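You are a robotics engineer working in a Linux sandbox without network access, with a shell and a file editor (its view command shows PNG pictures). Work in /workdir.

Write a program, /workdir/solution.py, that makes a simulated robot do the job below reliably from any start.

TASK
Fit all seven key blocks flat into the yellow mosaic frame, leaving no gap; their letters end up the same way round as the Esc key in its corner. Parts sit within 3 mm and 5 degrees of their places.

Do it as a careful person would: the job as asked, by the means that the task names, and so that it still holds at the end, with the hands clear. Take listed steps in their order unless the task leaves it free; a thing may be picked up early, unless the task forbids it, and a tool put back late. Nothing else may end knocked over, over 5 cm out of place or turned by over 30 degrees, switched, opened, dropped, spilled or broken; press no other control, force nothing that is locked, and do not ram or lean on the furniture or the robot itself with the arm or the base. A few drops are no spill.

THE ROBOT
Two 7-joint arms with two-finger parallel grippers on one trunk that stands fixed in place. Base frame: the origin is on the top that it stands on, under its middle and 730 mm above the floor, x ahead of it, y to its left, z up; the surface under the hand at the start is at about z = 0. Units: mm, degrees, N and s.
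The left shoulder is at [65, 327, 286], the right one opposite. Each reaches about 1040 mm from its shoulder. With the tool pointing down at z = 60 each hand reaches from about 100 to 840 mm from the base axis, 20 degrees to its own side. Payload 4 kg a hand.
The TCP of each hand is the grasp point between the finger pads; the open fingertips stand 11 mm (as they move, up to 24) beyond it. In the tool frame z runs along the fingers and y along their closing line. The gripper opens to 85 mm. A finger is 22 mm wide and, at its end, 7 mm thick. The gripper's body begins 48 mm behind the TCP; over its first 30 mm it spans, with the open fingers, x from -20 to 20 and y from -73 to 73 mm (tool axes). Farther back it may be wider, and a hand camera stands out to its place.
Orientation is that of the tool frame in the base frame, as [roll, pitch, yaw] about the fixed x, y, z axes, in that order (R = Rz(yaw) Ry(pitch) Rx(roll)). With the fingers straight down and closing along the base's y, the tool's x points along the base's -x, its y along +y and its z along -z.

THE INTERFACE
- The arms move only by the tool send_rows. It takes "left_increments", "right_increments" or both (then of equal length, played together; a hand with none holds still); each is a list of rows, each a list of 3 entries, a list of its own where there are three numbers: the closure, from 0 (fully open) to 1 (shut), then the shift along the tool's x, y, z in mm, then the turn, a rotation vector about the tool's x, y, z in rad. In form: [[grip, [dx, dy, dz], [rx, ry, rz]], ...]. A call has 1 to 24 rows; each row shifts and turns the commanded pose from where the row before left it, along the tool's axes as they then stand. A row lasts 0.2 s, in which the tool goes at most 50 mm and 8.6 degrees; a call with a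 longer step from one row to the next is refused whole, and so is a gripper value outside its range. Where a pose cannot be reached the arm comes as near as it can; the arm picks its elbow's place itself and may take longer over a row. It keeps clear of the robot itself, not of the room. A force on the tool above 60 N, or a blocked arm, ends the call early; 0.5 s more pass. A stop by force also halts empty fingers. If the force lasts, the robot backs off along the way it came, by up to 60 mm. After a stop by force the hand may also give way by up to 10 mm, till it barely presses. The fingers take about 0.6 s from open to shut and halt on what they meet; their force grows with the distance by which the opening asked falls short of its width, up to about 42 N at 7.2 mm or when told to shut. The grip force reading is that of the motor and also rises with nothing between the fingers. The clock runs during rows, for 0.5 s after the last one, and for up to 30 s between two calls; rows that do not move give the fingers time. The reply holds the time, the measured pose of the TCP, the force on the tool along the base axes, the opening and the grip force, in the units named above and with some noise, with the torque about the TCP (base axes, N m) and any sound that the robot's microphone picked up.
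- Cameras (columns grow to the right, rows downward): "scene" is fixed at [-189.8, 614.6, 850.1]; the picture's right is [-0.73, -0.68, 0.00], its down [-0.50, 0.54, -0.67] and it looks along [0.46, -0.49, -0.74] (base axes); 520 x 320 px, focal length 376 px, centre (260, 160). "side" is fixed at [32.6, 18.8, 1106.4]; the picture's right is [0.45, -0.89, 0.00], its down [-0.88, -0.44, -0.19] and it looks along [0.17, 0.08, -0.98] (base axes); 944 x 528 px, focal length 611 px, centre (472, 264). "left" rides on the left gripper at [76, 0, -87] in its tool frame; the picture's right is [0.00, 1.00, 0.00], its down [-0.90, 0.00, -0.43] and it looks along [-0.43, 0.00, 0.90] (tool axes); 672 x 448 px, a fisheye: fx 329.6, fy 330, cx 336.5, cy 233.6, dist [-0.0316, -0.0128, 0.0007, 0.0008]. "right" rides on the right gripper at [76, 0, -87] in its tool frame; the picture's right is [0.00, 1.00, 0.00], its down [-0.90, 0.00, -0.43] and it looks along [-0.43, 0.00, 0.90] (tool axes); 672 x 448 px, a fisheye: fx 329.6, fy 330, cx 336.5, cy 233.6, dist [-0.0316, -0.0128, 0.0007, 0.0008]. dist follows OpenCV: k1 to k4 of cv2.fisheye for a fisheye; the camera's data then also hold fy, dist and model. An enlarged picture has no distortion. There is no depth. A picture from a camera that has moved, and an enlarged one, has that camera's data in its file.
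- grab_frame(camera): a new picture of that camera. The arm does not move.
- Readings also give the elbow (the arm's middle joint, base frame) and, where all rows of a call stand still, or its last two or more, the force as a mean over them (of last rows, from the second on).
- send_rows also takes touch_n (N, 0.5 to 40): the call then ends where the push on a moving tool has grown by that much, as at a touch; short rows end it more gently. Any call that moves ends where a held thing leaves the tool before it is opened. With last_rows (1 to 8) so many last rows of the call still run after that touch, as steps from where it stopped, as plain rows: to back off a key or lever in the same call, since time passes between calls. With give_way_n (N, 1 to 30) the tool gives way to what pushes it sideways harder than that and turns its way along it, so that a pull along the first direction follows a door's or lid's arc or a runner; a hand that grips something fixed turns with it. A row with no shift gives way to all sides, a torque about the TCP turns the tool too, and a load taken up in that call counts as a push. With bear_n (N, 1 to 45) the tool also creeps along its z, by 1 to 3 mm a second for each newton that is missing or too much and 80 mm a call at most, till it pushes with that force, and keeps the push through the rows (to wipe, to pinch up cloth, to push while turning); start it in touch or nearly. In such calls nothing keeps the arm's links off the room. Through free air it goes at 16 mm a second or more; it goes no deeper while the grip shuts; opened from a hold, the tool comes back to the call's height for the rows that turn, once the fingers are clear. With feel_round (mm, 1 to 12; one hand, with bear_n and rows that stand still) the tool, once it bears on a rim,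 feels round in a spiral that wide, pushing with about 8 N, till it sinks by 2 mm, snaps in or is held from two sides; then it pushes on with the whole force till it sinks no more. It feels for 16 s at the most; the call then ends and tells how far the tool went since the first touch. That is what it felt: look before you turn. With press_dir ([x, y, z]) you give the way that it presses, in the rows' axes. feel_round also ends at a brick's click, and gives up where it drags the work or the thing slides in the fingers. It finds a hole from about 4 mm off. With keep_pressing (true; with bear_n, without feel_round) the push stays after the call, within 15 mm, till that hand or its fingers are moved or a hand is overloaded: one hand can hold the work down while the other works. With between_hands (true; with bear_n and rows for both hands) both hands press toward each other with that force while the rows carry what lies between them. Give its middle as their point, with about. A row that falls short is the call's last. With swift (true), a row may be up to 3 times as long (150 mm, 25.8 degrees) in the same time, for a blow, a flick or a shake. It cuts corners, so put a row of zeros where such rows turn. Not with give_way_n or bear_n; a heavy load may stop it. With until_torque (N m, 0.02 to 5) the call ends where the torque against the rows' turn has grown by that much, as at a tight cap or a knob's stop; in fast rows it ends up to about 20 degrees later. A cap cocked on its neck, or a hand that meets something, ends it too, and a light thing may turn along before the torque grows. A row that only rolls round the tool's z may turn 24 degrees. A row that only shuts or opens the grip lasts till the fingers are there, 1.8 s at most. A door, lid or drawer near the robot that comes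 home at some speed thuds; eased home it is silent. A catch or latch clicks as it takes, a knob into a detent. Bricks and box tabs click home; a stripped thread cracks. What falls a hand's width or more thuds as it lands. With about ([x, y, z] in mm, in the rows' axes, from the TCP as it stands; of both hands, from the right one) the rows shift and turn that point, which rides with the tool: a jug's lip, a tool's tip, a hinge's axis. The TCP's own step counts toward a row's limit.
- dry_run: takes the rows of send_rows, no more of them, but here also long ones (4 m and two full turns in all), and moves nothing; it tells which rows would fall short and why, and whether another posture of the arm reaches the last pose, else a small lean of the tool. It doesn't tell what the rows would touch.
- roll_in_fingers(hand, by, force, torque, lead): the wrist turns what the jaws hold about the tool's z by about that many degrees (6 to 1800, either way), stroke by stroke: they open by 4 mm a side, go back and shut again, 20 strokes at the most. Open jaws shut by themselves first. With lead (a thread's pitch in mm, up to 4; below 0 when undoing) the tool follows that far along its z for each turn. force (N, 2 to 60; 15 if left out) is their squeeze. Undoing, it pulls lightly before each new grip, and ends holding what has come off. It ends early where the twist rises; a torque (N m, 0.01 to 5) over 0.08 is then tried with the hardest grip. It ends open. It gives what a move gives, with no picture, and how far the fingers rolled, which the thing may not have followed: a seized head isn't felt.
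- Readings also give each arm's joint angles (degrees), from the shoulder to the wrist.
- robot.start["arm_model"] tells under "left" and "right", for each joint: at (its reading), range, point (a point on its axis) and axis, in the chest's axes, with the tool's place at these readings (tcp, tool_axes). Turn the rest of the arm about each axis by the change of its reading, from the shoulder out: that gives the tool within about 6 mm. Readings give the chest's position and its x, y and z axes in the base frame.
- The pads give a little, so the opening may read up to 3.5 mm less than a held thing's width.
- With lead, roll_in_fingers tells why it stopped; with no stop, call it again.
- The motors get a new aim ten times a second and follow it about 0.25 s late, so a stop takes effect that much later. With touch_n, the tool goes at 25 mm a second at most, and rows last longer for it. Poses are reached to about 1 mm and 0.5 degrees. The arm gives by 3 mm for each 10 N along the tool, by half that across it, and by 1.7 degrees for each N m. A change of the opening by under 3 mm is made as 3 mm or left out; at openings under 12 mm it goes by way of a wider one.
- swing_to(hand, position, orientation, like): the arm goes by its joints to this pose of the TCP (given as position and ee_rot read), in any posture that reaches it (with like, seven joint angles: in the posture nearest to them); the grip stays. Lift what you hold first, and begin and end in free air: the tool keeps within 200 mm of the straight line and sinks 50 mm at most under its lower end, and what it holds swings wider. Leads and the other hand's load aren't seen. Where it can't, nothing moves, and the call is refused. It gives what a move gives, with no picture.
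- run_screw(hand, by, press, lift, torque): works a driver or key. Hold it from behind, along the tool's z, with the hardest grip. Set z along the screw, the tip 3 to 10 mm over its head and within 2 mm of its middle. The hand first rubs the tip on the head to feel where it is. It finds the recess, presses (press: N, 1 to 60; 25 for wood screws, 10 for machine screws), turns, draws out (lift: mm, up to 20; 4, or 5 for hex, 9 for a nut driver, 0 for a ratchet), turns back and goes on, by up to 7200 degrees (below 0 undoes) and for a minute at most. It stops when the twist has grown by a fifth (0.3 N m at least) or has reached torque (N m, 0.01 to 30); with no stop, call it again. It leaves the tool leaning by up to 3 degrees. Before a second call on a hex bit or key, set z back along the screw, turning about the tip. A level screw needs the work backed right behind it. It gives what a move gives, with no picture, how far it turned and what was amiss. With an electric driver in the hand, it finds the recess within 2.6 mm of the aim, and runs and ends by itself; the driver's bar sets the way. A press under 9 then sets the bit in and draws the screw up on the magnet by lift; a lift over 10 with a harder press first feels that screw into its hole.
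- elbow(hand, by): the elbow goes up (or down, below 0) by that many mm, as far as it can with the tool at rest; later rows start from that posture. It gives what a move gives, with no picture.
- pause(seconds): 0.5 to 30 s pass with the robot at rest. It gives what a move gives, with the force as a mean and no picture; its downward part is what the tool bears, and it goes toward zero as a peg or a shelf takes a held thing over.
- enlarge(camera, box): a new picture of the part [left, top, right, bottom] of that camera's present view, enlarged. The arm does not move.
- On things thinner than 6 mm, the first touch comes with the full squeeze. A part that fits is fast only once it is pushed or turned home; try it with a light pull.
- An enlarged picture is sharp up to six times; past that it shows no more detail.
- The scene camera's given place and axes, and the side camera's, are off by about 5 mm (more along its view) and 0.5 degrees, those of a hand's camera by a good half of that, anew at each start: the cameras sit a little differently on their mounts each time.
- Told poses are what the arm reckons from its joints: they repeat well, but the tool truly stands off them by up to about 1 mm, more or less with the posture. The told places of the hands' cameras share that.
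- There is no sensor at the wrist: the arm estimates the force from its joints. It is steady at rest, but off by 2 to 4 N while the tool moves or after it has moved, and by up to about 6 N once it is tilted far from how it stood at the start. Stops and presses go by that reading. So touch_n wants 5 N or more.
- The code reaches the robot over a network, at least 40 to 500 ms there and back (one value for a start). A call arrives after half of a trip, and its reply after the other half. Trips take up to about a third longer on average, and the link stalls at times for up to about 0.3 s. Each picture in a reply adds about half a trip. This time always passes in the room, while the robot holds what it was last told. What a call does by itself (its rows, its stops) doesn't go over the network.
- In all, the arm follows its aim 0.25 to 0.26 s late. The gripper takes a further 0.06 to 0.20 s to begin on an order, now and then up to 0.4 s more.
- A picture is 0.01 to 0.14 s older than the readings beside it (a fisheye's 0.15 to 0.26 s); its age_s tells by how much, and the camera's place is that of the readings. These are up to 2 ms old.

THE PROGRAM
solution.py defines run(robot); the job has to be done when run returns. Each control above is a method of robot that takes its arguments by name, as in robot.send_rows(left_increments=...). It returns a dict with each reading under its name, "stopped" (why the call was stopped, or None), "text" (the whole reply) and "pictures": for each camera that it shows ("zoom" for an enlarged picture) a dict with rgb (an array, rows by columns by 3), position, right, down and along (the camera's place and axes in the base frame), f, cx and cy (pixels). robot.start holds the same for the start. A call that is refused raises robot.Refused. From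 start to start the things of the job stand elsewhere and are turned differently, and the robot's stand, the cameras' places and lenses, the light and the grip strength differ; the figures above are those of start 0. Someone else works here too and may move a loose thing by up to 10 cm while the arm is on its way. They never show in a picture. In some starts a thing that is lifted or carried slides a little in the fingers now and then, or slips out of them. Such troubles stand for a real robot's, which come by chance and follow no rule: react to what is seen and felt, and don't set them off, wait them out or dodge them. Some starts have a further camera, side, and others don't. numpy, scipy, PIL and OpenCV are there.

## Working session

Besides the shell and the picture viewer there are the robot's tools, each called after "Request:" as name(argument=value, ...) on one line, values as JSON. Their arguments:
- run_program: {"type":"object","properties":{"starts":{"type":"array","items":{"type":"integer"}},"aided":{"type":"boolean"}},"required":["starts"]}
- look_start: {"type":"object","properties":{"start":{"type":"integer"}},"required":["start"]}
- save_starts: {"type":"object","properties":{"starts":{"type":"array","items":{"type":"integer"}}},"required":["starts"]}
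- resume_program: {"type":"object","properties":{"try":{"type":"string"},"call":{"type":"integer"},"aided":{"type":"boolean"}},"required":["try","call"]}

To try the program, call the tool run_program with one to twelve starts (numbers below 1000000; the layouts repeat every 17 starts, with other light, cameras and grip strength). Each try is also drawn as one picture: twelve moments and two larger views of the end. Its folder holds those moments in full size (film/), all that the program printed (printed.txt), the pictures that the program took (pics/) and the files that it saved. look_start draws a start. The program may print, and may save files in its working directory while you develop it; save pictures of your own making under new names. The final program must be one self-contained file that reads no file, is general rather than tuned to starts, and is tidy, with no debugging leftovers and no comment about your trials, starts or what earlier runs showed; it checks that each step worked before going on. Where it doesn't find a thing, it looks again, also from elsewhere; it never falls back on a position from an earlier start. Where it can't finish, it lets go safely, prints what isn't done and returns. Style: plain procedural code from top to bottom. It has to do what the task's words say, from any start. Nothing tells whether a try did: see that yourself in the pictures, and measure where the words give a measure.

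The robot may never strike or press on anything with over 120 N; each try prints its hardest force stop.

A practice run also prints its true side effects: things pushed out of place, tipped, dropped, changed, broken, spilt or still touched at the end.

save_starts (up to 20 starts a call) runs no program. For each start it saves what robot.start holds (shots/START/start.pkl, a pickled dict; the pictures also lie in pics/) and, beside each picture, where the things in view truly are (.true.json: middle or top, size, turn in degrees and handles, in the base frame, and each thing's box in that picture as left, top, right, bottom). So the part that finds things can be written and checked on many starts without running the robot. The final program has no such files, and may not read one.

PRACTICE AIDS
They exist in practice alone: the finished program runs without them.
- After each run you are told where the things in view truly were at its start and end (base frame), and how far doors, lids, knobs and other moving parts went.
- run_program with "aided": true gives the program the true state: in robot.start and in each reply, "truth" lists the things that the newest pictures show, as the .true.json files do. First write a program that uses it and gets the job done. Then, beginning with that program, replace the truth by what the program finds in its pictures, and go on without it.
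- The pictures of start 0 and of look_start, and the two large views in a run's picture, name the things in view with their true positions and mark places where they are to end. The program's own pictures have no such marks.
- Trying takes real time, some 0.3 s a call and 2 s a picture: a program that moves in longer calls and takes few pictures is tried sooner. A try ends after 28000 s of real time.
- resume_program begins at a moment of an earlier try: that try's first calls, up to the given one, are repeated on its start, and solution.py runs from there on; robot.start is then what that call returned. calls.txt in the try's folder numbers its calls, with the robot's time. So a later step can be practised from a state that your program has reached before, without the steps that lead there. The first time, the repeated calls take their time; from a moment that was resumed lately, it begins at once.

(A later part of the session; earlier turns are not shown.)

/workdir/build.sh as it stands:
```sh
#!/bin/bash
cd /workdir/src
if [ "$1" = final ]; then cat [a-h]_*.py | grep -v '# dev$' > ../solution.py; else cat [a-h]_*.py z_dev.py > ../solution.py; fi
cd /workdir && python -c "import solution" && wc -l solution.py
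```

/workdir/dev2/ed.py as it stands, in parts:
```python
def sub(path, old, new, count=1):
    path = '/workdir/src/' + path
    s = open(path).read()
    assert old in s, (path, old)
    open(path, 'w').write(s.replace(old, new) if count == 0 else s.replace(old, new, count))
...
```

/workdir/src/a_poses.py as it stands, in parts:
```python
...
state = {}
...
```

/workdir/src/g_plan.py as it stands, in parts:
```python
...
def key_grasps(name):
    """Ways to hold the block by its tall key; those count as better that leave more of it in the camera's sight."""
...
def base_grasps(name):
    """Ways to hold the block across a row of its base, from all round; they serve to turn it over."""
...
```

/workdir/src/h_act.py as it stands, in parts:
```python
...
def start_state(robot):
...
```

```bash
cd /workdir; cat src/f_look.py src/g_plan.py
```

```text
# ---------------------------------------------------------------- looking

LEAST_SUPPORT, SURE_SUPPORT = 0.42, 0.6


def place_of(name, frame=None):
    column, row = LAYOUT[name][0]
    return (state["frame"] if frame is None else frame) @ shift((column - 2.5) * PITCH, (2.5 - row) * PITCH, WELL_FLOOR)


def frame_top():
    return apply(state["frame"], [0, 0, RIM[1]])


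def known_things(but=None):
    """The shapes and poses of the frame and the blocks, as far as they are known."""
    things = {name: (BLOCKS[name], pose) for name, pose in state["loose"].items()}
    things.update({name: (BLOCKS[name], place_of(name)) for name in state["placed"]})
    if state["frame"] is not None:
        things["frame"] = FRAME, state["frame"]
    return [thing for name, thing in things.items() if name != but]


def view_of(name, view, spot):
    """The view with all the solids that may hide parts of the named thing at that spot."""
    near = [model["planes"] @ inv(pose) for model, pose in known_things(name) if norm(pose[:2, 3] - spot[:2]) < 130]
    return dict(view, cover=np.concatenate([view["cover"], view["load"], *near]))


def hand_view(hand, picture):
    view = make_view(picture, state["correction"].get(hand, np.eye(4)))
    fingers = [planes_of(*solid) for solid in finger_solids(state["reading"][hand + "_gripper_width"])]
    view.update(cover=np.array(fingers) @ inv(tool_pose(hand)), load=np.zeros((0, 6, 4)))
    if state["load"] is not None:
        view["load"] = BLOCKS[state["load"][0]]["planes"] @ inv(tool_pose(hand) @ state["load"][1])
    keep(hand, picture, view)  # dev
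    return view


def wide_view(hand):
    return hand_view(hand, state["robot"].grab_frame(camera=hand)["pictures"][hand])


def close_view(hand, spot, radius):
    """An enlarged picture of what lies within the radius of the spot."""
    camera = tool_pose(hand) @ state["mount"][hand] @ state["correction"].get(hand, np.eye(4))
    lens = dict(state["lens"][hand], camera=camera)
    size = np.array(lens["image"].shape[1::-1])
    half = lens["focal"][0] * np.arctan(radius / norm(spot - camera[:3, 3]))
    pixel = np.clip(project(lens, spot), 0, size)
    box = np.clip([pixel - half, pixel + half], 0, size).astype(int).ravel().tolist()
    return hand_view(hand, state["robot"].enlarge(camera=hand, box=box)["pictures"]["zoom"])


def fit_frame(view, guess, free):
    """The frame's pose near the guess, or None."""
    views = [view_of("frame", view, guess[:3, 3])]
    rough = [fit_pose(views, FRAME, guess @ shift(*offset), free, (5, 3, 2))[0] for offset in [(0, 0), *5 * SQUARE]]
    pose, support = best_fit(views, FRAME, [guess] + rough, free)
    log("frame", support, six(inv(guess) @ pose))  # dev
    return pose if support > LEAST_SUPPORT and abs(pose[2, 3]) < 25 and tilt_of(pose) < 5 else None


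def right_way_round(view, pose, bias):
    """The quarter turn of the frame that shows the Esc key and the blocks in their places; the bias favours its last pose."""
    def evidence(turned):
        unturned = state["frame"] is not None and norm(turn_of(inv(turned) @ state["frame"])) < 45
        colours = sum(has_colour(view, name, place_of(name, turned)) for name in state["placed"])
        log("   way round", heading(turned[:, 0]), fit_pose([view], FRAME, turned)[1], colours, unturned)  # dev
        return fit_pose([view], FRAME, turned)[1] + colours + bias * unturned

    return max((pose @ turn(z=angle) for angle in (0, 90, 180, 270)), key=evidence)


def find_frame(hand, colours, seen):
    """Look for the frame where a map shows it best; tells whether it is there."""
    guess = frame_guess(colours, seen)
    view = close_view(hand, guess[:3, 3], 135)
    pose = fit_frame(view, guess, ANY_CHANGE)
    if pose is not None:
        state["frame"] = level(right_way_round(view, pose, 0.1), 0)
    return pose is not None


def track_frame(hand):
    """Bring the frame's pose up to date; gives the view as seen from the frame, or None if that has been moved."""
    view = close_view(hand, frame_top(), 110)
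    pose = fit_frame(view, state["frame"], FLAT_CHANGE)
    if pose is None:
        if not find_frame(hand, *table_map(wide_view(hand))):
            state["frame_lost"] = True
            raise Setback("the frame is not where it was")
        return None
    moved, state["frame"] = gap_between(FRAME, level(pose, 0), state["frame"]), level(pose, 0)
    return dict(view, camera=inv(pose) @ view["camera"]) if moved < 12 else None


def calibrate(hand):
    """Find how the camera sits on the hand, and which way round the frame lies, from three sides."""
    sights = []
    side = np.copysign(1, spin_of(hand))
    for spin in (120 * side, 0, -120 * side):
        travel(hand, view_pose(hand, state["frame"][:3, 3], spin, 150))
        view = close_view(hand, frame_top(), 120)
        pose = fit_frame(view, state["frame"], ANY_CHANGE)
        if pose is None:
            state["frame_lost"] = True
            raise Setback("the frame is not where it was")
        pose = right_way_round(view, pose, 0.0)
        state["frame"] = level(pose, 0)
        sights.append((view["told"], inv(view["camera"]) @ pose))

    def misses(guess):
        correction, frame = shift(*guess[:3]) @ turn(*guess[3:6]), shift(*guess[6:8]) @ turn(z=guess[8])
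        errors = [inv(frame) @ told @ correction @ sight for told, sight in sights]
        return np.concatenate([guess[:3] / 3, guess[3:6] / 0.4] + [[*error[:3, 3] / 0.5, *turn_of(error) / 0.1] for error in errors])

    result = least_squares(misses, [0] * 6 + [*state["frame"][:2, 3], heading(state["frame"][:, 0])])
    log("calibration", result.x, result.fun[6:])  # dev
    state["frame"] = shift(*result.x[6:8]) @ turn(z=result.x[8])
    if abs(result.fun[6:]).max() > 5:
        raise Setback("the views of the frame do not agree")
    state["correction"][hand] = shift(*result.x[:3]) @ turn(*result.x[3:6])


def engage(hand):
    """Make this hand the one that works, with the other out of its way."""
    if state["active"] != hand:
        park(HANDS[hand == "left"])
        state["active"] = hand


def find_block(view, names, spot, expected=()):
    """Which of the named blocks lies near the spot: (name, pose, support), or None."""
    found = [(None, None, LEAST_SUPPORT)]
    for upright in (True, False):
        for name in names:
            model, sight = BLOCKS[name], view_of(name, view, spot)
            poses = [pose for pose in likely_poses(sight, name, spot, upright) + list(expected) if has_colour(sight, name, pose)]
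            if poses:
                pose, support = best_fit([sight], model, poses + [at_rest(model, poses[0])])
                free = not any(touching(model, pose, BLOCKS[other], place_of(other), -3) for other in state["placed"])
                log("   try", name, upright, support, free, lowest_of(model, pose))  # dev
                if free and -20 < lowest_of(model, pose) < 50 and has_colour(sight, name, pose):
                    found.append((name, pose, support))
        best = max(found, key=lambda entry: entry[2])
        if best[2] > SURE_SUPPORT:
            break
    log("found", best[0], best[2], spot, best[0] and (middle_of(BLOCKS[best[0]], best[1]), heading(best[1][:, 0]), tilt_of(best[1])))  # dev
    return best if best[0] else None


def missing_blocks():
    return [name for name in LAYOUT if name not in state["placed"] and name not in state["loose"]]


def scan(hand):
    """Look for all that is missing in a wide picture."""
    view = wide_view(hand)
    colours, seen = table_map(view)
    state["plain"] |= seen & (cv2.GaussianBlur(edge_tensor(colours)[0], (0, 0), 1) < 0.1 ** 2)
    if state["frame_lost"] and find_frame(hand, colours, seen):
        state["frame_lost"] = False
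    eye = view["camera"][:3, 3]
    whole = shrunk(seen, 30) & (norm(MAP_GRID - eye, axis=2) < 1.6 * eye[2])
    unexplained = seen & (MAP_GRID[..., 0] > 0)
    for corners in ([apply(pose, model["corners"]) for model, pose in known_things()]
                    + [np.vstack([ring(post, 45, 0), ring(post, 45, 150)]) for post in state["posts"]]):
        unexplained &= ~covered_by(view, corners)
    for _ in range(10):
        spot = busiest_spot(colours, unexplained, whole) if missing_blocks() else None
        if spot is None:
            break
        found = find_block(close_view(hand, spot, 72), [name for name in LAYOUT if name not in state["placed"]], spot)
        unexplained &= norm(MAP_GRID - spot, axis=2) > 30
        if found and (found[0] not in state["loose"] or found[2] > SURE_SUPPORT):
            state["loose"][found[0]] = found[1]
            unexplained &= ~covered_by(view, apply(found[1], BLOCKS[found[0]]["corners"]))


def comb(hand, name, centre):
    """Look for a block all round a spot, for where it does not stand out: on the frame, or with its keys down."""
    centre = centre * [1, 1, 0]
    travel(hand, view_pose(hand, centre, spin_of(hand), 200))
    view = close_view(hand, centre, 135)
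    spots = [centre + [x, y, 30] for x, y in itertools.product((-80, -40, 0, 40, 80), repeat=2)]
    found = (None, None, LEAST_SUPPORT)
    for spot in sorted(spots, key=lambda spot: norm(spot - centre)):
        if found[2] < SURE_SUPPORT:
            found = max(found, find_block(view, [name], spot, [place_of(name)]) or found, key=lambda entry: entry[2])
    if found[0]:
        state["loose"][name] = found[1]


def nearest_hand(spot):
    return min(HANDS, key=lambda hand: norm(spot[:2] - state["shoulder"][hand][:2]) - 120 * (hand == state["active"]))


def search(name=None):
    """Look from one place after another till the frame and the named block are known."""
    first = state["frame"] if state["frame_lost"] else state["last_seen"].get(name)
    lookouts = [] if first is None else [(first[:3, 3] * [1, 1, 0], 250)]
    lookouts += [(site, 360) for site in state["sites"]]
    for count, ((spot, height), spin) in enumerate(itertools.product(lookouts, (70, -110))):
        if not state["frame_lost"] and name not in missing_blocks():
            return
        hand = nearest_hand(spot)
        try:
            engage(hand)
            state["opening"][hand] = FULL_OPENING
            travel(hand, view_pose(hand, spot, spin, height))
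            scan(hand)
            if count < 2 and name in missing_blocks() and not state["frame_lost"]:
                comb(hand, name, frame_top() if count else spot)
        except Setback as setback:  # dev
            log("search", setback)  # dev
        except Setback:
            continue
    if state["frame_lost"] or name in missing_blocks():
        raise Setback("the frame is not to be found" if state["frame_lost"] else "it is not to be found")


def survey():
    """Look over the table with both hands, and note the room that is known to be free of walls."""
    for hand in HANDS:
        polar = to_polar(hand, state["aim"][hand])
        move(hand, line(state["aim"][hand], from_polar(hand, [polar[0], np.clip(polar[1], 300, 400), 400, 0, 0, np.clip(polar[5], -160, 160)])))
        straighten(hand)
        state["sites"].append(state["aim"][hand][:3, 3] * [1, 1, 0])
    sides = {hand: np.copysign(1, spin_of(hand)) for hand in HANDS}
    for spin, hand in itertools.product((150, -30, -120, 60), HANDS):
        if state["frame_lost"] or missing_blocks():
            travel(hand, from_polar(hand, [*to_polar(hand, state["aim"][hand])[:5], spin * sides[hand]]))
            scan(hand)
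    things = [pose[:3, 3] * [1, 1, 0] for _, pose in known_things()]
    if len(things) > 3:
        state["room"] = ConvexHull([point[:2] for point in things + state["posts"]]).equations
    state["sites"] += things


# ---------------------------------------------------------------- choosing a grasp

GRIP_HEIGHT = 20.5
STEEPEST_FIT, STEEPEST_TOOL = 30, 60
STAND_OFF = 75.0


def grasp_at(name, yaw, lean, tip, face, width):
    """The grasp with the fingertips there, on a face of the turned block; None if it does not hold or has no room."""
    on_pad = apply(inv(tip), face)
    area = np.sum((abs(on_pad[:, 0]) < 11) & (on_pad[:, 2] < 0))
    tool = turn(z=yaw) @ tip @ shift(z=-fingertip(width))
    if area < 56 or any(touching(hand_model(width + play), tool, BLOCKS[name], np.eye(4), 1.0) for play in (TAKING_PLAY, 4)):
        return None
    return dict(tool=tool, lean=lean, width=width, cost=abs(lean) / 3 - area / 12)


@functools.cache
def key_grasps(name):
    """Ways to hold the block by its tall key; those count as better that leave more of it in the camera's sight."""
    face = np.array([[x, 0, z] for x in np.arange(-7.5, 8) for z in np.arange(16, 31)])
    grasps = []
    for yaw, lean, offset in itertools.product((0, 90, 180, 270), (0, 10, -10, 20, -20, 30, -30, 60, -60, 75, -75, 90, -90),
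                                               (0, 3.5, -3.5, 6, -6)):
        tip = shift(offset, 0, GRIP_HEIGHT + 12 * abs(np.sin(np.radians(lean)))) @ turn(y=lean) @ DOWN
        grasp = grasp_at(name, yaw, lean, tip, face, KEY_WIDTH)
        if grasp:
            grasp["cost"] += abs(offset) - 8 * min(2, np.sum(BLOCKS[name]["keys"] @ turn(z=yaw)[:2, 0] > 1))
            grasps.append(grasp)
    return grasps


@functools.cache
def base_grasps(name):
    """Ways to hold the block across a row of its base, from all round; they serve to turn it over."""
    face = np.array([[x, 0, z] for x in np.arange(-8.5, 9) for z in np.arange(1, 9)])
    grasps = []
    for yaw in (0, 90, 180, 270):
        cells = np.round(BLOCKS[name]["keys"] @ turn(z=yaw)[:2, :2] / PITCH)
        for row, lean, offset, depth in itertools.product(np.unique(cells[:, 0]), range(-165, 181, 15), (0, 7, -7), (1, 6)):
            span = cells[cells[:, 0] == row, 1] * PITCH
            middle, width = shift(row * PITCH, span.mean()), np.ptp(span) + 2 * BASE_TOP[0]
            if abs(lean) > STEEPEST_FIT and width + TAKING_PLAY < FULL_OPENING:
                tip = middle @ shift(z=4.5) @ turn(y=lean) @ DOWN @ shift(offset, 0, depth)
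                grasps.append(grasp_at(name, yaw, lean, tip, apply(middle, face), width))
    return [grasp for grasp in grasps if grasp]


def fitting_grasps(name):
    return [grasp for grasp in key_grasps(name) if abs(grasp["lean"]) <= STEEPEST_FIT]


def has_room(opening, tool, name, margin):
    """Whether the hand keeps the margin from all known things but the named block."""
    return not any(touching(hand_model(opening), tool, *thing, margin) for thing in known_things(name))


def place_is_free(name):
    return not any(touching(BLOCKS[name], place_of(name), BLOCKS[other], pose, -2.5)
                   for other, pose in state["loose"].items() if other != name)


def cost_to_hold(name, pose, grasp):
    """The cost of a grasp on a block that rests in this attitude; infinite if it leans too far or meets the surface."""
    tool = pose @ grasp["tool"]
    clearance = min(lowest_of(hand_model(grasp["width"] + play), tool) for play in (0, TAKING_PLAY)) - lowest_of(BLOCKS[name], pose)
    if tilt_of(tool @ DOWN) > STEEPEST_TOOL + 5 or clearance < 3:
        return np.inf
    return grasp["cost"] + tilt_of(tool @ DOWN) / 10 + max(0, 13 - clearance)


def cost_to_reach(hand, tool):
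    return strain(hand, tool) + strain(hand, tool @ shift(z=-STAND_OFF))


def cost_to_take(hand, name, grasp):
    tool, opening = state["loose"][name] @ grasp["tool"], grasp["width"] + TAKING_PLAY
    cost = cost_to_hold(name, state["loose"][name], grasp)
    if cost == np.inf or cost_to_reach(hand, tool) == np.inf or not has_room(opening, tool, name, 1.0):
        return np.inf
    return cost + cost_to_reach(hand, tool) + 15 * (not has_room(opening, tool, name, 2.5))


def cost_to_fit(hand, name, grasp):
    tool = place_of(name) @ grasp["tool"]
    if strain(hand, tool) == np.inf or not has_room(LEAVING_OPENING, tool, name, 0.5):
        return np.inf
    return strain(hand, tool) + 15 * (not has_room(LEAVING_OPENING, tool, name, 1.5))


def cheapest(options, count):
    """So many of the options, each led by its cost, that are possible at all."""
    return sorted((option for option in options if option[0] < np.inf), key=lambda option: option[0])[:count]


def free_spots():
    """Plain places between the robot and the things where a block can be set down."""
    spots = MAP_GRID[::16, ::16][shrunk(state["plain"], 55)[::16, ::16]] * [1, 1, 0]
    if state["room"] is not None:
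        spots = spots[(spots[:, :2] @ state["room"][:, :2].T + state["room"][:, 2]).max(axis=1) < 40]
    return [spot for spot in spots if all(norm(apply(pose, model["corners"])[:, :2] - spot[:2], axis=1).min() > 75
                                          for model, pose in known_things())]


def most_upright(name, grasp):
    """The block on the table at the origin, as nearly upright as it can be held with this grasp."""
    pose = turn(y=np.clip(grasp["lean"], -STEEPEST_TOOL, STEEPEST_TOOL)) @ DOWN @ inv(grasp["tool"])
    return shift(*-middle_of(BLOCKS[name], pose)[:2], -lowest_of(BLOCKS[name], pose)) @ pose


def next_grasps(name, rest):
    """The best ways (cost, hand, grasp) to go on with a block that rests in this attitude."""
    if tilt_of(rest) < 5:
        return [option for hand in HANDS for option in cheapest(
            ((grasp["cost"] + cost_to_fit(hand, name, grasp), hand, grasp) for grasp in fitting_grasps(name)), 3)]
    options = [(60 + cost_to_hold(name, rest, grasp) + abs(grasp["lean"]), grasp) for grasp in key_grasps(name) + base_grasps(name)]
    return [(cost, hand, grasp) for cost, grasp in cheapest(options, 3) for hand in HANDS]


def set_downs(hand, name, grasp, spots):
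    """Poses (with their costs) to set the block down in, so that it can be taken on from there."""
    held = most_upright(name, grasp)
    rest = at_rest(BLOCKS[name], held)
    onward, options = next_grasps(name, rest), []
    for spot, yaw in itertools.product(spots if onward else [], range(0, 360, 30)):
        site = shift(*spot) @ turn(z=yaw)
        cost = cost_to_reach(hand, site @ held @ grasp["tool"]) + norm(spot - state["loose"][name][:3, 3]) / 50
        if cost < np.inf:
            cost += min(more + 5 * (other != hand) + cost_to_reach(other, site @ rest @ after["tool"]) for more, other, after in onward)
            options.append((cost + tilt_of(held) / 3, site @ held))
    return cheapest((option for option in cheapest(options, 30)
                     if has_room(grasp["width"] + TAKING_PLAY, shift(z=-5) @ option[1] @ grasp["tool"], name, 10)), 3)


def direct_plans(hand, name):
    """Ways (cost, grasp, None) to bring the block straight into its place."""
    takes = cheapest(((cost_to_take(hand, name, grasp), grasp) for grasp in fitting_grasps(name) if place_is_free(name)), None)
    return cheapest(((cost + cost_to_fit(hand, name, grasp), grasp, None) for cost, grasp in takes), 12)


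def relay_plans(hand, name):
    """Ways (cost, grasp, pose) to set the block down so that it lies better."""
    spots = sorted(free_spots(), key=lambda spot: norm(spot - state["loose"][name][:3, 3]))
    takes = cheapest(((cost_to_take(hand, name, grasp) + abs(grasp["lean"]) / 2, grasp) for grasp in key_grasps(name) + base_grasps(name)
                      if cost_to_hold(name, most_upright(name, grasp), grasp) < np.inf), 6)
    return cheapest(((cost + more, grasp, goal) for cost, grasp in takes
                     for more, goal in set_downs(hand, name, grasp, spots[::len(spots) // 40 + 1])), 12)


def choose_plan(name):
    """The hand, grasp and set-down (None for the frame) of the best plan that the robot finds open."""
    for plans in (direct_plans, relay_plans):
        options = [(cost + 30 * (hand != state["active"]), hand, grasp, goal) for hand in HANDS for cost, grasp, goal in plans(hand, name)]
        for cost, hand, grasp, goal in cheapest(options, None):
            engage(hand)
            tool, load = state["loose"][name] @ grasp["tool"], (name, inv(grasp["tool"]))
            end = (place_of(name) if goal is None else goal) @ grasp["tool"]
            way = arc(hand, state["aim"][hand], tool @ shift(z=-STAND_OFF)) + [tool] * 5 + arc(hand, tool, end, load) + [end]
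            log("plan", name, hand, goal is None, cost, grasp["lean"], grasp["width"], six(grasp["tool"]), to_polar(hand, tool).round(), to_polar(hand, end).round())  # dev
            if can_follow(hand, way):
                return hand, grasp, goal
    raise Setback("no hand can take it as it lies")
```

```bash
cd /workdir; cat src/h_act.py src/z_dev.py; cat dev2/ed.py dev2/u.py dev2/sum.sh
```

```text
# ---------------------------------------------------------------- moving the blocks

IN_PLACE, ALL_THE_WAY = 3.5, 5.0
MOST_TRIES = 8


def holds(hand):
    return abs(state["reading"][hand + "_gripper_width"] - state["grasp"]["width"] + 0.5) < 3.5


def lose(name, pose):
    state["loose"].pop(name, None)
    state["placed"].discard(name)
    state["last_seen"][name] = pose


def is_seated(name, pose):
    return gap_between(BLOCKS[name], pose, place_of(name)) < IN_PLACE


def look_at(hand, name):
    """Measure a loose block's pose from two sides."""
    model, expected = BLOCKS[name], state["loose"][name]
    spot, views = middle_of(model, expected), []
    for tool in two_view_poses(hand, spot, 120):
        travel(hand, tool)
        views.append(close_view(hand, spot, 66))
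    found = find_block(views[1], [name], spot, [expected])
    if found is None:
        lose(name, expected)
        raise Setback("it is not where it was")
    ray = middle_of(model, found[1]) - views[1]["camera"][:3, 3]
    seeds = [shift(*ray / norm(ray) * depth) @ found[1] for depth in (0, 2, -2, 4, -4, 6)]
    state["loose"][name], support = best_fit([view_of(name, view, spot) for view in views], model, seeds + [expected])
    log("stereo", name, support, six(inv(found[1]) @ state["loose"][name]), lowest_of(model, state["loose"][name]), tilt_of(state["loose"][name]))  # dev
    if support < LEAST_SUPPORT:
        state["loose"][name] = found[1]
        raise Setback("its two views do not agree")


def take(hand, name, grasp):
    """Take the block, after a last look, and lift it."""
    model, expected = BLOCKS[name], state["loose"][name]
    state["grasp"], state["opening"][hand] = grasp, grasp["width"] + TAKING_PLAY
    travel(hand, expected @ grasp["tool"] @ shift(z=-STAND_OFF))
    spot, across = middle_of(model, expected), np.column_stack([changes_of(tool_pose(hand))[:, :2], ANY_CHANGE[5]])
    pose, support = best_fit([view_of(name, close_view(hand, spot, 66), spot)], model, [expected], across)
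    log("last look", name, support, six(inv(expected) @ pose))  # dev
    if support < 0.35 or gap_between(model, pose, expected) > 6:
        raise Setback("it has been moved")
    state["loose"][name], tool = pose, pose @ grasp["tool"]
    move(hand, line(state["aim"][hand], tool @ shift(z=-32)))
    if not feel_to(hand, tool) and norm((inv(tool) @ tool_pose(hand))[:3, 3]) > 2.5:
        grasp["cost"] += 20
        raise Setback("the fingers met something on their way")
    set_opening(hand, 0.0)
    if not holds(hand):
        grasp["cost"] += 5
        raise Setback("the fingers did not close on it")
    state["load"], state["taken_from"] = (name, inv(grasp["tool"])), state["loose"].pop(name)
    rise(hand)


def measure_load(hand):
    """Find how the block sits in the fingers now. It can sink and swing between them, but not rise or roll."""
    name, held = state["load"]
    model, tool = BLOCKS[name], tool_pose(hand)
    view = close_view(hand, middle_of(model, tool @ held), 62)
    pivot = tool @ shift(z=fingertip(KEY_WIDTH) - 5)
    seeds = [pivot @ turn(y=swing) @ inv(pivot) @ tool @ held for swing in (0, 7, -7, 15, -15)]
    pose, support = best_fit([view], model, seeds, changes_of(tool)[:, [0, 1, 2, 4, 5]])
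    key = [0, 0, GRIP_HEIGHT]
    ray, risen = apply(pose, key) - view["camera"][:3, 3], (apply(tool @ held, key) - apply(pose, key)) @ tool[:3, 2]
    if risen > 1:
        pose = shift(*ray / (ray @ tool[:3, 2]) * (risen - 1)) @ pose
        pose, support = fit_pose([view], model, pose, changes_of(tool)[:, [0, 1, 4, 5]])
    log("held", name, support, six(inv(tool) @ pose @ inv(held) @ shift(z=20)) - [0, 0, 20, 0, 0, 0], risen)  # dev
    if support < 0.35 or not holds(hand):
        raise Setback("it does not sit right in the fingers")
    state["load"] = name, inv(tool) @ pose


def away_from_rim(name):
    """The direction that leads the block away from the walls of the frame that it is to lie against."""
    columns, rows = zip(*LAYOUT[name])
    return state["frame"][:3, :2] @ [(0 in columns) - (5 in columns), (5 in rows) - (0 in rows)]


def lower_into(hand, name, seat, insist):
    """Lower the tool to its seat, keeping a little off the rim, and further off if it catches; tells whether it is there."""
    def above(height, off=0.0):
        return shift(*away_from_rim(name) * off + [0, 0, height]) @ seat

    def height():
        if not holds(hand):
            raise Setback("it slipped out of the fingers")
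        log("touch", six(inv(seat) @ tool_pose(hand)))  # dev
        return tool_pose(hand)[2, 3] - seat[2, 3]

    move(hand, line(state["aim"][hand], above(TALL_CAP[-1][1] + 6, 0.7)))
    if feel_to(hand, above(LOW_CAP[-1][1] + 3, 0.7)):
        feel_to(hand, above(8, 0.7), above(2), above(-4))
    if ALL_THE_WAY < height() < LOW_CAP[-1][1] - 3:
        feel_to(hand, above(13, 2.0), above(7, 2.0), above(2), above(-5), force=14.0)
    if insist and ALL_THE_WAY < height() < LOW_CAP[-1][1] + 2:
        follow(hand, [state["aim"][hand]], bear_n=12, feel_round=3, press_dir=(-seat[2, :3]).tolist())
        feel_to(hand, above(0))
    return height() < ALL_THE_WAY


def release(hand, opening):
    """Open the fingers and draw them back; a steep hand goes straight up, a leaning one first the way it came."""
    set_opening(hand, opening)
    state["load"] = None
    if tilt_of(state["aim"][hand] @ DOWN) > STEEPEST_FIT + 10:
        move(hand, line(state["aim"][hand], state["aim"][hand] @ shift(z=-45), 15.0))
    rise(hand)


def fit_in(hand, name):
    """Carry the block to its place in the frame and leave it there."""
    for count in range(4):
        travel(hand, place_of(name) @ inv(state["load"][1]))
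        measure_load(hand)
        if track_frame(hand) is None:
            continue
        seat = place_of(name) @ inv(state["load"][1])
        if not has_room(LEAVING_OPENING, seat, name, -1.0):
            raise Setback("it has slid too far in the fingers")
        if lower_into(hand, name, seat, insist=count > 0):
            state["placed"].add(name)
            state["checked"] = False
            release(hand, LEAVING_OPENING)
            return
        rise(hand)
    raise Setback("it does not go in")


def put_down(hand):
    """Lower the block to whatever lies below it and let go."""
    name, held = state["load"]
    feel_to(hand, shift(z=-4 - lowest_of(BLOCKS[name], tool_pose(hand) @ held)) @ tool_pose(hand))
    state["loose"][name] = at_rest(BLOCKS[name], tool_pose(hand) @ held)
    release(hand, state["grasp"]["width"] + TAKING_PLAY)


def check_mosaic(hand):
    """Look at the frame from two sides; a block that does not lie flat in its place counts as loose again."""
    state["opening"][hand] = FULL_OPENING
    views = []
    for tool in two_view_poses(hand, state["frame"][:3, 3], 160):
        travel(hand, tool)
        views.append(track_frame(hand))
        if views[-1] is None:
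            raise Setback("the frame has been moved")
    views = [dict(view, camera=state["frame"] @ view["camera"]) for view in views]
    for name in [name for name in LAYOUT if name in state["placed"]]:
        model, place = BLOCKS[name], place_of(name)
        sights = [view_of(name, view, place[:3, 3]) for view in views]
        caught = [place @ turn(*tilt) for tilt in ((7, 0), (-7, 0), (0, 7), (0, -7))]
        seeds = [place, shift(z=8) @ place] + [shift(z=WELL_FLOOR - lowest_of(model, pose)) @ pose for pose in caught]
        pose, support = best_fit(sights, model, seeds)
        log("check", name, support, has_colour(sights[0], name, pose), gap_between(model, pose, place), six(inv(place) @ pose))  # dev
        if support < 0.35 or not is_seated(name, pose) or not has_colour(sights[0], name, pose):
            state["placed"].remove(name)
            state["loose"][name] = pose
    state["checked"] = True


def ready(hand):
    engage(hand)
    state["opening"][hand] = FULL_OPENING
    if hand not in state["correction"]:
        calibrate(hand)


def move_block(name):
    """Bring the block into its place, or else to a spot from which it can be taken there."""
    search(name)
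    hand = nearest_hand(state["loose"][name][:3, 3])
    ready(hand)
    look_at(hand, name)
    if is_seated(name, state["loose"][name]):
        del state["loose"][name]
        state["placed"].add(name)
        return
    if not place_is_free(name) and not in_frame(name):
        raise Setback("another block lies in its place")
    hand, grasp, goal = choose_plan(name)
    ready(hand)
    take(hand, name, grasp)
    if goal is None:
        fit_in(hand, name)
    else:
        travel(hand, goal @ grasp["tool"])
        put_down(hand)


def recover():
    """After a setback: put down what is held, and get the working hand open and clear."""
    hand = state["active"]
    if hand is None:
        return
    if state["load"] is not None and not holds(hand):
        lose(state["load"][0], tool_pose(hand) @ state["load"][1])
        state["load"] = None
    if state["load"] is not None:
        follow(hand, arc(hand, state["aim"][hand], state["taken_from"] @ inv(state["load"][1]), state["load"]))
        put_down(hand)
    else:
        release(hand, np.clip(state["reading"][hand + "_gripper_width"] + 8, KEY_WIDTH + TAKING_PLAY, FULL_OPENING))


def attempt(step, *arguments):
    """Do a step, and recover if it does not work; tells whether it did."""
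    try:
        step(*arguments)
        return True
    except (Setback, state["robot"].Refused) as setback:
        print(f"{' '.join([step.__name__, *arguments])}: {setback}")
        log("SETBACK", step.__name__, arguments, setback)  # dev
    for _ in range(3):
        try:
            recover()
            break
        except (Setback, state["robot"].Refused):
            continue
    return False


def start_state(robot):
    state.clear()
    state.update(robot=robot, reading=robot.start, active=None, load=None, correction={},
                 frame=None, frame_lost=True, loose={}, placed=set(), last_seen={}, checked=True,
                 room=None, sites=[], plain=np.zeros(MAP_GRID.shape[:2], bool))
    state["aim"] = {hand: tool_pose(hand) for hand in HANDS}
    state["opening"] = {hand: FULL_OPENING for hand in HANDS}
    state["lens"] = {hand: make_view(robot.start["pictures"][hand]) for hand in HANDS}
    state["mount"] = {hand: inv(tool_pose(hand)) @ state["lens"][hand]["told"] for hand in HANDS}
    state["shoulder"] = {hand: np.add(robot.start["chest position"], [*robot.start["arm_model"][hand]["point"][0][:2], 0])
                         for hand in HANDS}
    state["posts"] = [np.zeros(2)] + [shoulder[:2] for shoulder in state["shoulder"].values()]


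def in_frame(name):
    return name in state["loose"] and abs(apply(inv(state["frame"]), state["loose"][name][:3, 3])[:2]).max() < FRAME_HALF + 10


def run(robot):
    start_state(robot)
    attempt(survey)
    tries = dict.fromkeys(LAYOUT, 0)
    if attempt(search):
        while waiting := [name for name in LAYOUT if name not in state["placed"] and tries[name] < MOST_TRIES]:
            name = min(waiting, key=lambda name: (tries[name] // 4, not in_frame(name)))
            tries[name] += 1
            attempt(move_block, name)
            for _ in range(3):
                if not state["checked"] and attempt(search):
                    attempt(check_mosaic, state["active"])
    if state["active"] is not None:
        attempt(park, state["active"])
    left_over = [name for name in LAYOUT if name not in state["placed"]]
    if left_over:
        print("Not done: these blocks are not in their places:", ", ".join(left_over))
    elif not state["checked"]:
        print("All seven blocks were put in, but the finished mosaic could not be checked.")
    else:
        print("Done: all seven blocks lie flat in the frame.")


import pickle, time, traceback
np.set_printoptions(precision=2, suppress=True, linewidth=250)
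DEV = {}
def fmt(x):
    if isinstance(x, (float, np.floating)): return '%.2f' % x
    if isinstance(x, tuple): return '(' + ' '.join(map(fmt, x)) + ')'
    return str(x)
def log(*a):
    if 'log' in DEV: print('%.1f' % state['reading']['clock'], *map(fmt, a), file=DEV['log'], flush=True)
def six(p): return np.array([*p[:3, 3], *turn_of(p)])
def show(h, n, options):
    r = state['reading']
    log('  >', h[0], n, ','.join(options), np.array(r[h + '_position']).round(), 'err', tool_pose(h)[:3, 3] - state['aim'][h][:3, 3], 'q', np.array(r[h + '_joint angles']).astype(int),
        'F', r[h + '_wrist_force'], 'w', r[h + '_gripper_width'], (r['stopped'] or '')[:110])
def keep(hand, picture, view):
    if 'views' not in DEV: return
    p = dict(picture); p['png'] = cv2.imencode('.jpg', p.pop('rgb'), [cv2.IMWRITE_JPEG_QUALITY, 98, cv2.IMWRITE_JPEG_SAMPLING_FACTOR, cv2.IMWRITE_JPEG_SAMPLING_FACTOR_444])[1]
    tag = '/'.join(f.name for f in traceback.extract_stack()[-5:-2])
    log('PIC', len(DEV['views']), tag)
    DEV['views'].append(dict(tag=tag, hand=hand, p=p, tool=tool_pose(hand), reading={k: v for k, v in state['reading'].items() if k not in ('pictures', 'arm_model')},
        state={k: pickle.loads(pickle.dumps(state[k])) for k in ('frame', 'loose', 'placed', 'load', 'correction', 'room', 'shoulder', 'posts', 'active')}))
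plain_run = run
def run(robot):
    DEV.update(log=open('log.txt', 'w'), views=[]); t0 = time.time(); c0 = time.process_time()
    try:
        plain_run(robot)
    finally:
        log('real', time.time() - t0, 'cpu', time.process_time() - c0)
        pickle.dump(DEV['views'], open('views.pkl', 'wb')); np.save('plain.npy', np.packbits(state['plain']))
def sub(path, old, new, count=1):
    path = '/workdir/src/' + path
    s = open(path).read()
    assert old in s, (path, old)
    open(path, 'w').write(s.replace(old, new) if count == 0 else s.replace(old, new, count))
def between(path, a, b, new):
    path = '/workdir/src/' + path
    s = open(path).read()
    i = s.index(a); j = s.index(b, i) if b else len(s)
    open(path, 'w').write(s[:i] + new + s[j:])
import sys, pickle, glob
sys.path.insert(0, '/workdir')
import numpy as np, cv2
import solution as S
from solution import *
np.set_printoptions(precision=2, suppress=True, linewidth=250)
def load(run):
    d = sorted(glob.glob(f'/workdir/runs/{run}*'))[0] if not run.startswith('/') else run
    return pickle.load(open(d + '/views.pkl', 'rb'))
def rec_view(rec):
    state.update(pickle.loads(pickle.dumps(rec['state']))); state['reading'] = rec['reading']
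    p = dict(rec['p']); p['rgb'] = cv2.imdecode(p.pop('png'), 1)
    return hand_view(rec['hand'], p)
def draw(view, things, scale=1.5, cover=None):
    img = cv2.resize(np.uint8(view['image']), None, fx=scale, fy=scale, interpolation=cv2.INTER_CUBIC)[:, :, ::-1].copy()
    for model, pose, col, name in things:
        vv = S.view_of(name, view, pose[:3, 3]) if cover is None else view
        idx = visible(vv, model, pose, model["points"])
        P = apply(pose, model['points'][idx]); T = model['tangents'][idx] @ pose[:3, :3].T
        a = (project(view, P - T * 0.8) + 0.5) * scale - 0.5; b = (project(view, P + T * 0.8) + 0.5) * scale - 0.5
        for p, q in zip(a, b): cv2.line(img, tuple(np.int32(p * 16)), tuple(np.int32(q * 16)), col, 1, cv2.LINE_AA, 4)
    return img
def sheet(imgs, cols=2, name='/workdir/dev2/r1.png', size=None):
    if size: imgs = [cv2.resize(i, (size, int(size * i.shape[0] / i.shape[1])), interpolation=cv2.INTER_AREA) for i in imgs]
    h = max(i.shape[0] for i in imgs); w = max(i.shape[1] for i in imgs)
    rows = (len(imgs) + cols - 1) // cols
    out = np.zeros((rows * h, cols * w, 3), np.uint8)
    for k, i in enumerate(imgs): out[k // cols * h:k // cols * h + i.shape[0], k % cols * w:k % cols * w + i.shape[1]] = i
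    cv2.imwrite(name, out)
#!/bin/bash
# short digest of a run's log
for d in /workdir/runs/$1*; do echo "== $d"; python - "$d" <<'PY'
import sys,re,numpy as np
L=open(sys.argv[1]+'/log.txt').read().splitlines()
def col(key,i): return [l.split()[i] for l in L if len(l.split())>i and l.split()[1]==key]
f=lambda a:' '.join(a)
print(' found', f(l.split()[2][:3]+':'+l.split()[3] for l in L if l.split()[1:2]==['found']))
print(' stereo', f(col('stereo',3)), '| last', f(col('last',4)), '| held', f(col('held',3)))
print(' lowest', f(l.split()[-2] for l in L if ' stereo ' in l))
fr=np.array(col('frame',2),float); ck=np.array(col('check',3),float); g=np.array(col('check',5),float)
if len(ck): print(' frame min %.2f  check min %.2f gap max %.2f' % (fr.min(), ck.min(), g.max()))
T=[re.search(r'\[(.*)\]',l).group(1).split() for l in L if l.split()[1:2]==['touch']]
T=[t for k,t in enumerate(T) if k==0 or t!=T[k-1]]
print(' touch', f('%.1f'%-float(t[2]) for t in T))
for l in L:
    if 'SETBACK' in l or ' real ' in l or ' search ' in l or ('dry run' in l and 'every row' not in l) or (' plan ' in l and 'False' in l): print('  ',l[:190])
    if l.split()[1:2]==['held']:
        v=np.array(re.search(r'\[(.*)\]',l).group(1).split(),float)
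        if abs(v).max()>2.2: print('  ',l)
    if '  > ' in l and 'stopped' in l and 'as was asked' not in l: print('  ',l[:260])
PY
done
```

```bash
cd /workdir; python - <<'E'
import sys; sys.path.insert(0,'dev2')
from ed import *
sub('h_act.py','''def start_state(robot):
    state.clear()
''','''def start_state(robot):
    key_grasps.cache_clear()
    base_grasps.cache_clear()
    state.clear()
''')
E
./build.sh
```

```text
1443 solution.py
```

Request:
run_program(starts=[16,17,2,8])

```text
start 16: the program ran to its end; ended at 388 s after 211 calls; force stops 0; side effects: none; picture: runs/012_start16/film.png
truly, at the start (base frame, mm): mosaic frame middle [300.0, 190.0, 14.0], turned 71.0 degrees; blue key block middle [368.0, 37.0, 17.0], turned -22.0 degrees; red key block middle [217.0, -133.0, 26.0], turned -87.0 degrees; cream key block middle [193.0, 438.0, 26.0], turned -167.0 degrees; green key block middle [310.0, -207.0, 26.0], turned -146.0 degrees; black key block middle [375.0, 447.0, 22.0], turned 112.0 degrees; orange key block middle [183.0, 549.0, 26.0], turned 4.0 degrees; grey key block middle [362.0, 585.0, 26.0], turned 88.0 degrees; right block board middle [260.0, -109.0, 5.0], turned -94.0 degrees; left block board middle [236.0, 492.0, 5.0], turned -92.0 degrees
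truly, at the end (base frame, mm): mosaic frame middle [300.0, 190.0, 14.0], turned 71.0 degrees; blue key block middle [270.0, 221.0, 28.0], turned 71.0 degrees; red key block middle [269.0, 191.0, 28.0], turned 70.0 degrees; cream key block middle [294.0, 202.0, 28.0], turned 70.0 degrees; green key block middle [287.0, 153.0, 28.0], turned 69.0 degrees; black key block middle [331.0, 219.0, 28.0], turned 71.0 degrees; orange key block middle [339.0, 186.0, 28.0], turned 71.0 degrees; grey key block middle [317.0, 153.0, 28.0], turned 71.0 degrees
move_block grey: stopped in row 15 (left hand): the held thing left the tool; the commanded pose is now the measured one
Done: all seven blocks lie flat in the frame.

start 17: the program ran to its end; ended at 433 s after 200 calls; force stops 0; side effects: none; picture: runs/012_start17/film.png
truly, at the start (base frame, mm): mosaic frame middle [260.0, 69.0, 14.0], turned 35.0 degrees; blue key block middle [354.0, -316.0, 26.0], turned -138.0 degrees; red key block middle [268.0, -189.0, 26.0], turned 160.0 degrees; cream key block middle [308.0, 319.0, 26.0], turned -111.0 degrees; green key block middle [394.0, -199.0, 26.0], turned -16.0 degrees; black key block middle [392.0, 321.0, 26.0], turned 161.0 degrees; orange key block middle [261.0, 516.0, 26.0], turned -126.0 degrees; grey key block middle [426.0, 478.0, 26.0], turned -129.0 degrees; right block board middle [321.0, -228.0, 5.0], turned -106.0 degrees; left block board middle [313.0, 433.0, 5.0], turned -85.0 degrees
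truly, at the end (base frame, mm): mosaic frame middle [260.0, 69.0, 14.0], turned 35.0 degrees; blue key block middle [253.0, 112.0, 28.0], turned 35.0 degrees; red key block middle [235.0, 86.0, 28.0], turned 35.0 degrees; cream key block middle [263.0, 82.0, 28.0], turned 35.0 degrees; green key block middle [228.0, 46.0, 28.0], turned 35.0 degrees; black key block middle [303.0, 74.0, 28.0], turned 35.0 degrees; orange key block middle [290.0, 42.0, 28.0], turned 35.0 degrees; grey key block middle [253.0, 28.0, 28.0], turned 35.0 degrees
Done: all seven blocks lie flat in the frame.

start 2: the program ran to its end; ended at 462 s after 233 calls; force stops 0; side effects: none; picture: runs/012_start2/film.png
truly, at the start (base frame, mm): mosaic frame middle [270.0, 189.0, 14.0], turned 157.0 degrees; blue key block middle [462.0, -84.0, 18.0], turned -71.0 degrees; red key block middle [321.0, 38.0, 24.0], turned -111.0 degrees; cream key block middle [429.0, 327.0, 17.0], turned 154.0 degrees; green key block middle [364.0, -185.0, 26.0], turned -90.0 degrees; black key block middle [439.0, 445.0, 22.0], turned -149.0 degrees; orange key block middle [281.0, 616.0, 22.0], turned 180.0 degrees; grey key block middle [322.0, 404.0, 26.0], turned 167.0 degrees; left block board middle [298.0, 480.0, 5.0], turned -90.0 degrees; right block board middle [296.0, -108.0, 5.0], turned -73.0 degrees
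truly, at the end (base frame, mm): mosaic frame middle [270.0, 189.0, 14.0], turned 158.0 degrees; blue key block middle [237.0, 160.0, 28.0], turned 158.0 degrees; red key block middle [267.0, 158.0, 28.0], turned 158.0 degrees; cream key block middle [257.0, 182.0, 28.0], turned 158.0 degrees; green key block middle [305.0, 174.0, 28.0], turned 157.0 degrees; black key block middle [241.0, 220.0, 28.0], turned 158.0 degrees; orange key block middle [275.0, 227.0, 28.0], turned 158.0 degrees; grey key block middle [308.0, 204.0, 28.0], turned 158.0 degrees
Done: all seven blocks lie flat in the frame.

start 8: the program ran to its end; ended at 441 s after 213 calls; force stops 0; side effects: none; picture: runs/012_start8/film.png
truly, at the start (base frame, mm): mosaic frame middle [240.0, 200.0, 14.0], turned 62.0 degrees; blue key block middle [393.0, 85.0, 18.0], turned -2.0 degrees; red key block middle [250.0, 29.0, 25.0], turned -86.0 degrees; cream key block middle [285.0, 358.0, 26.0], turned 174.0 degrees; green key block middle [314.0, -188.0, 26.0], turned 40.0 degrees; black key block middle [298.0, 447.0, 26.0], turned 6.0 degrees; orange key block middle [257.0, 530.0, 26.0], turned -98.0 degrees; grey key block middle [321.0, 626.0, 20.0], turned 29.0 degrees; left block board middle [285.0, 475.0, 5.0], turned -89.0 degrees; right block board middle [336.0, -92.0, 5.0], turned -83.0 degrees
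truly, at the end (base frame, mm): mosaic frame middle [240.0, 200.0, 14.0], turned 62.0 degrees; blue key block middle [215.0, 235.0, 28.0], turned 62.0 degrees; red key block middle [210.0, 205.0, 28.0], turned 62.0 degrees; cream key block middle [236.0, 213.0, 28.0], turned 62.0 degrees; green key block middle [222.0, 166.0, 28.0], turned 61.0 degrees; black key block middle [275.0, 224.0, 28.0], turned 62.0 degrees; orange key block middle [278.0, 190.0, 28.0], turned 62.0 degrees; grey key block middle [252.0, 161.0, 28.0], turned 61.0 degrees
Done: all seven blocks lie flat in the frame.
```

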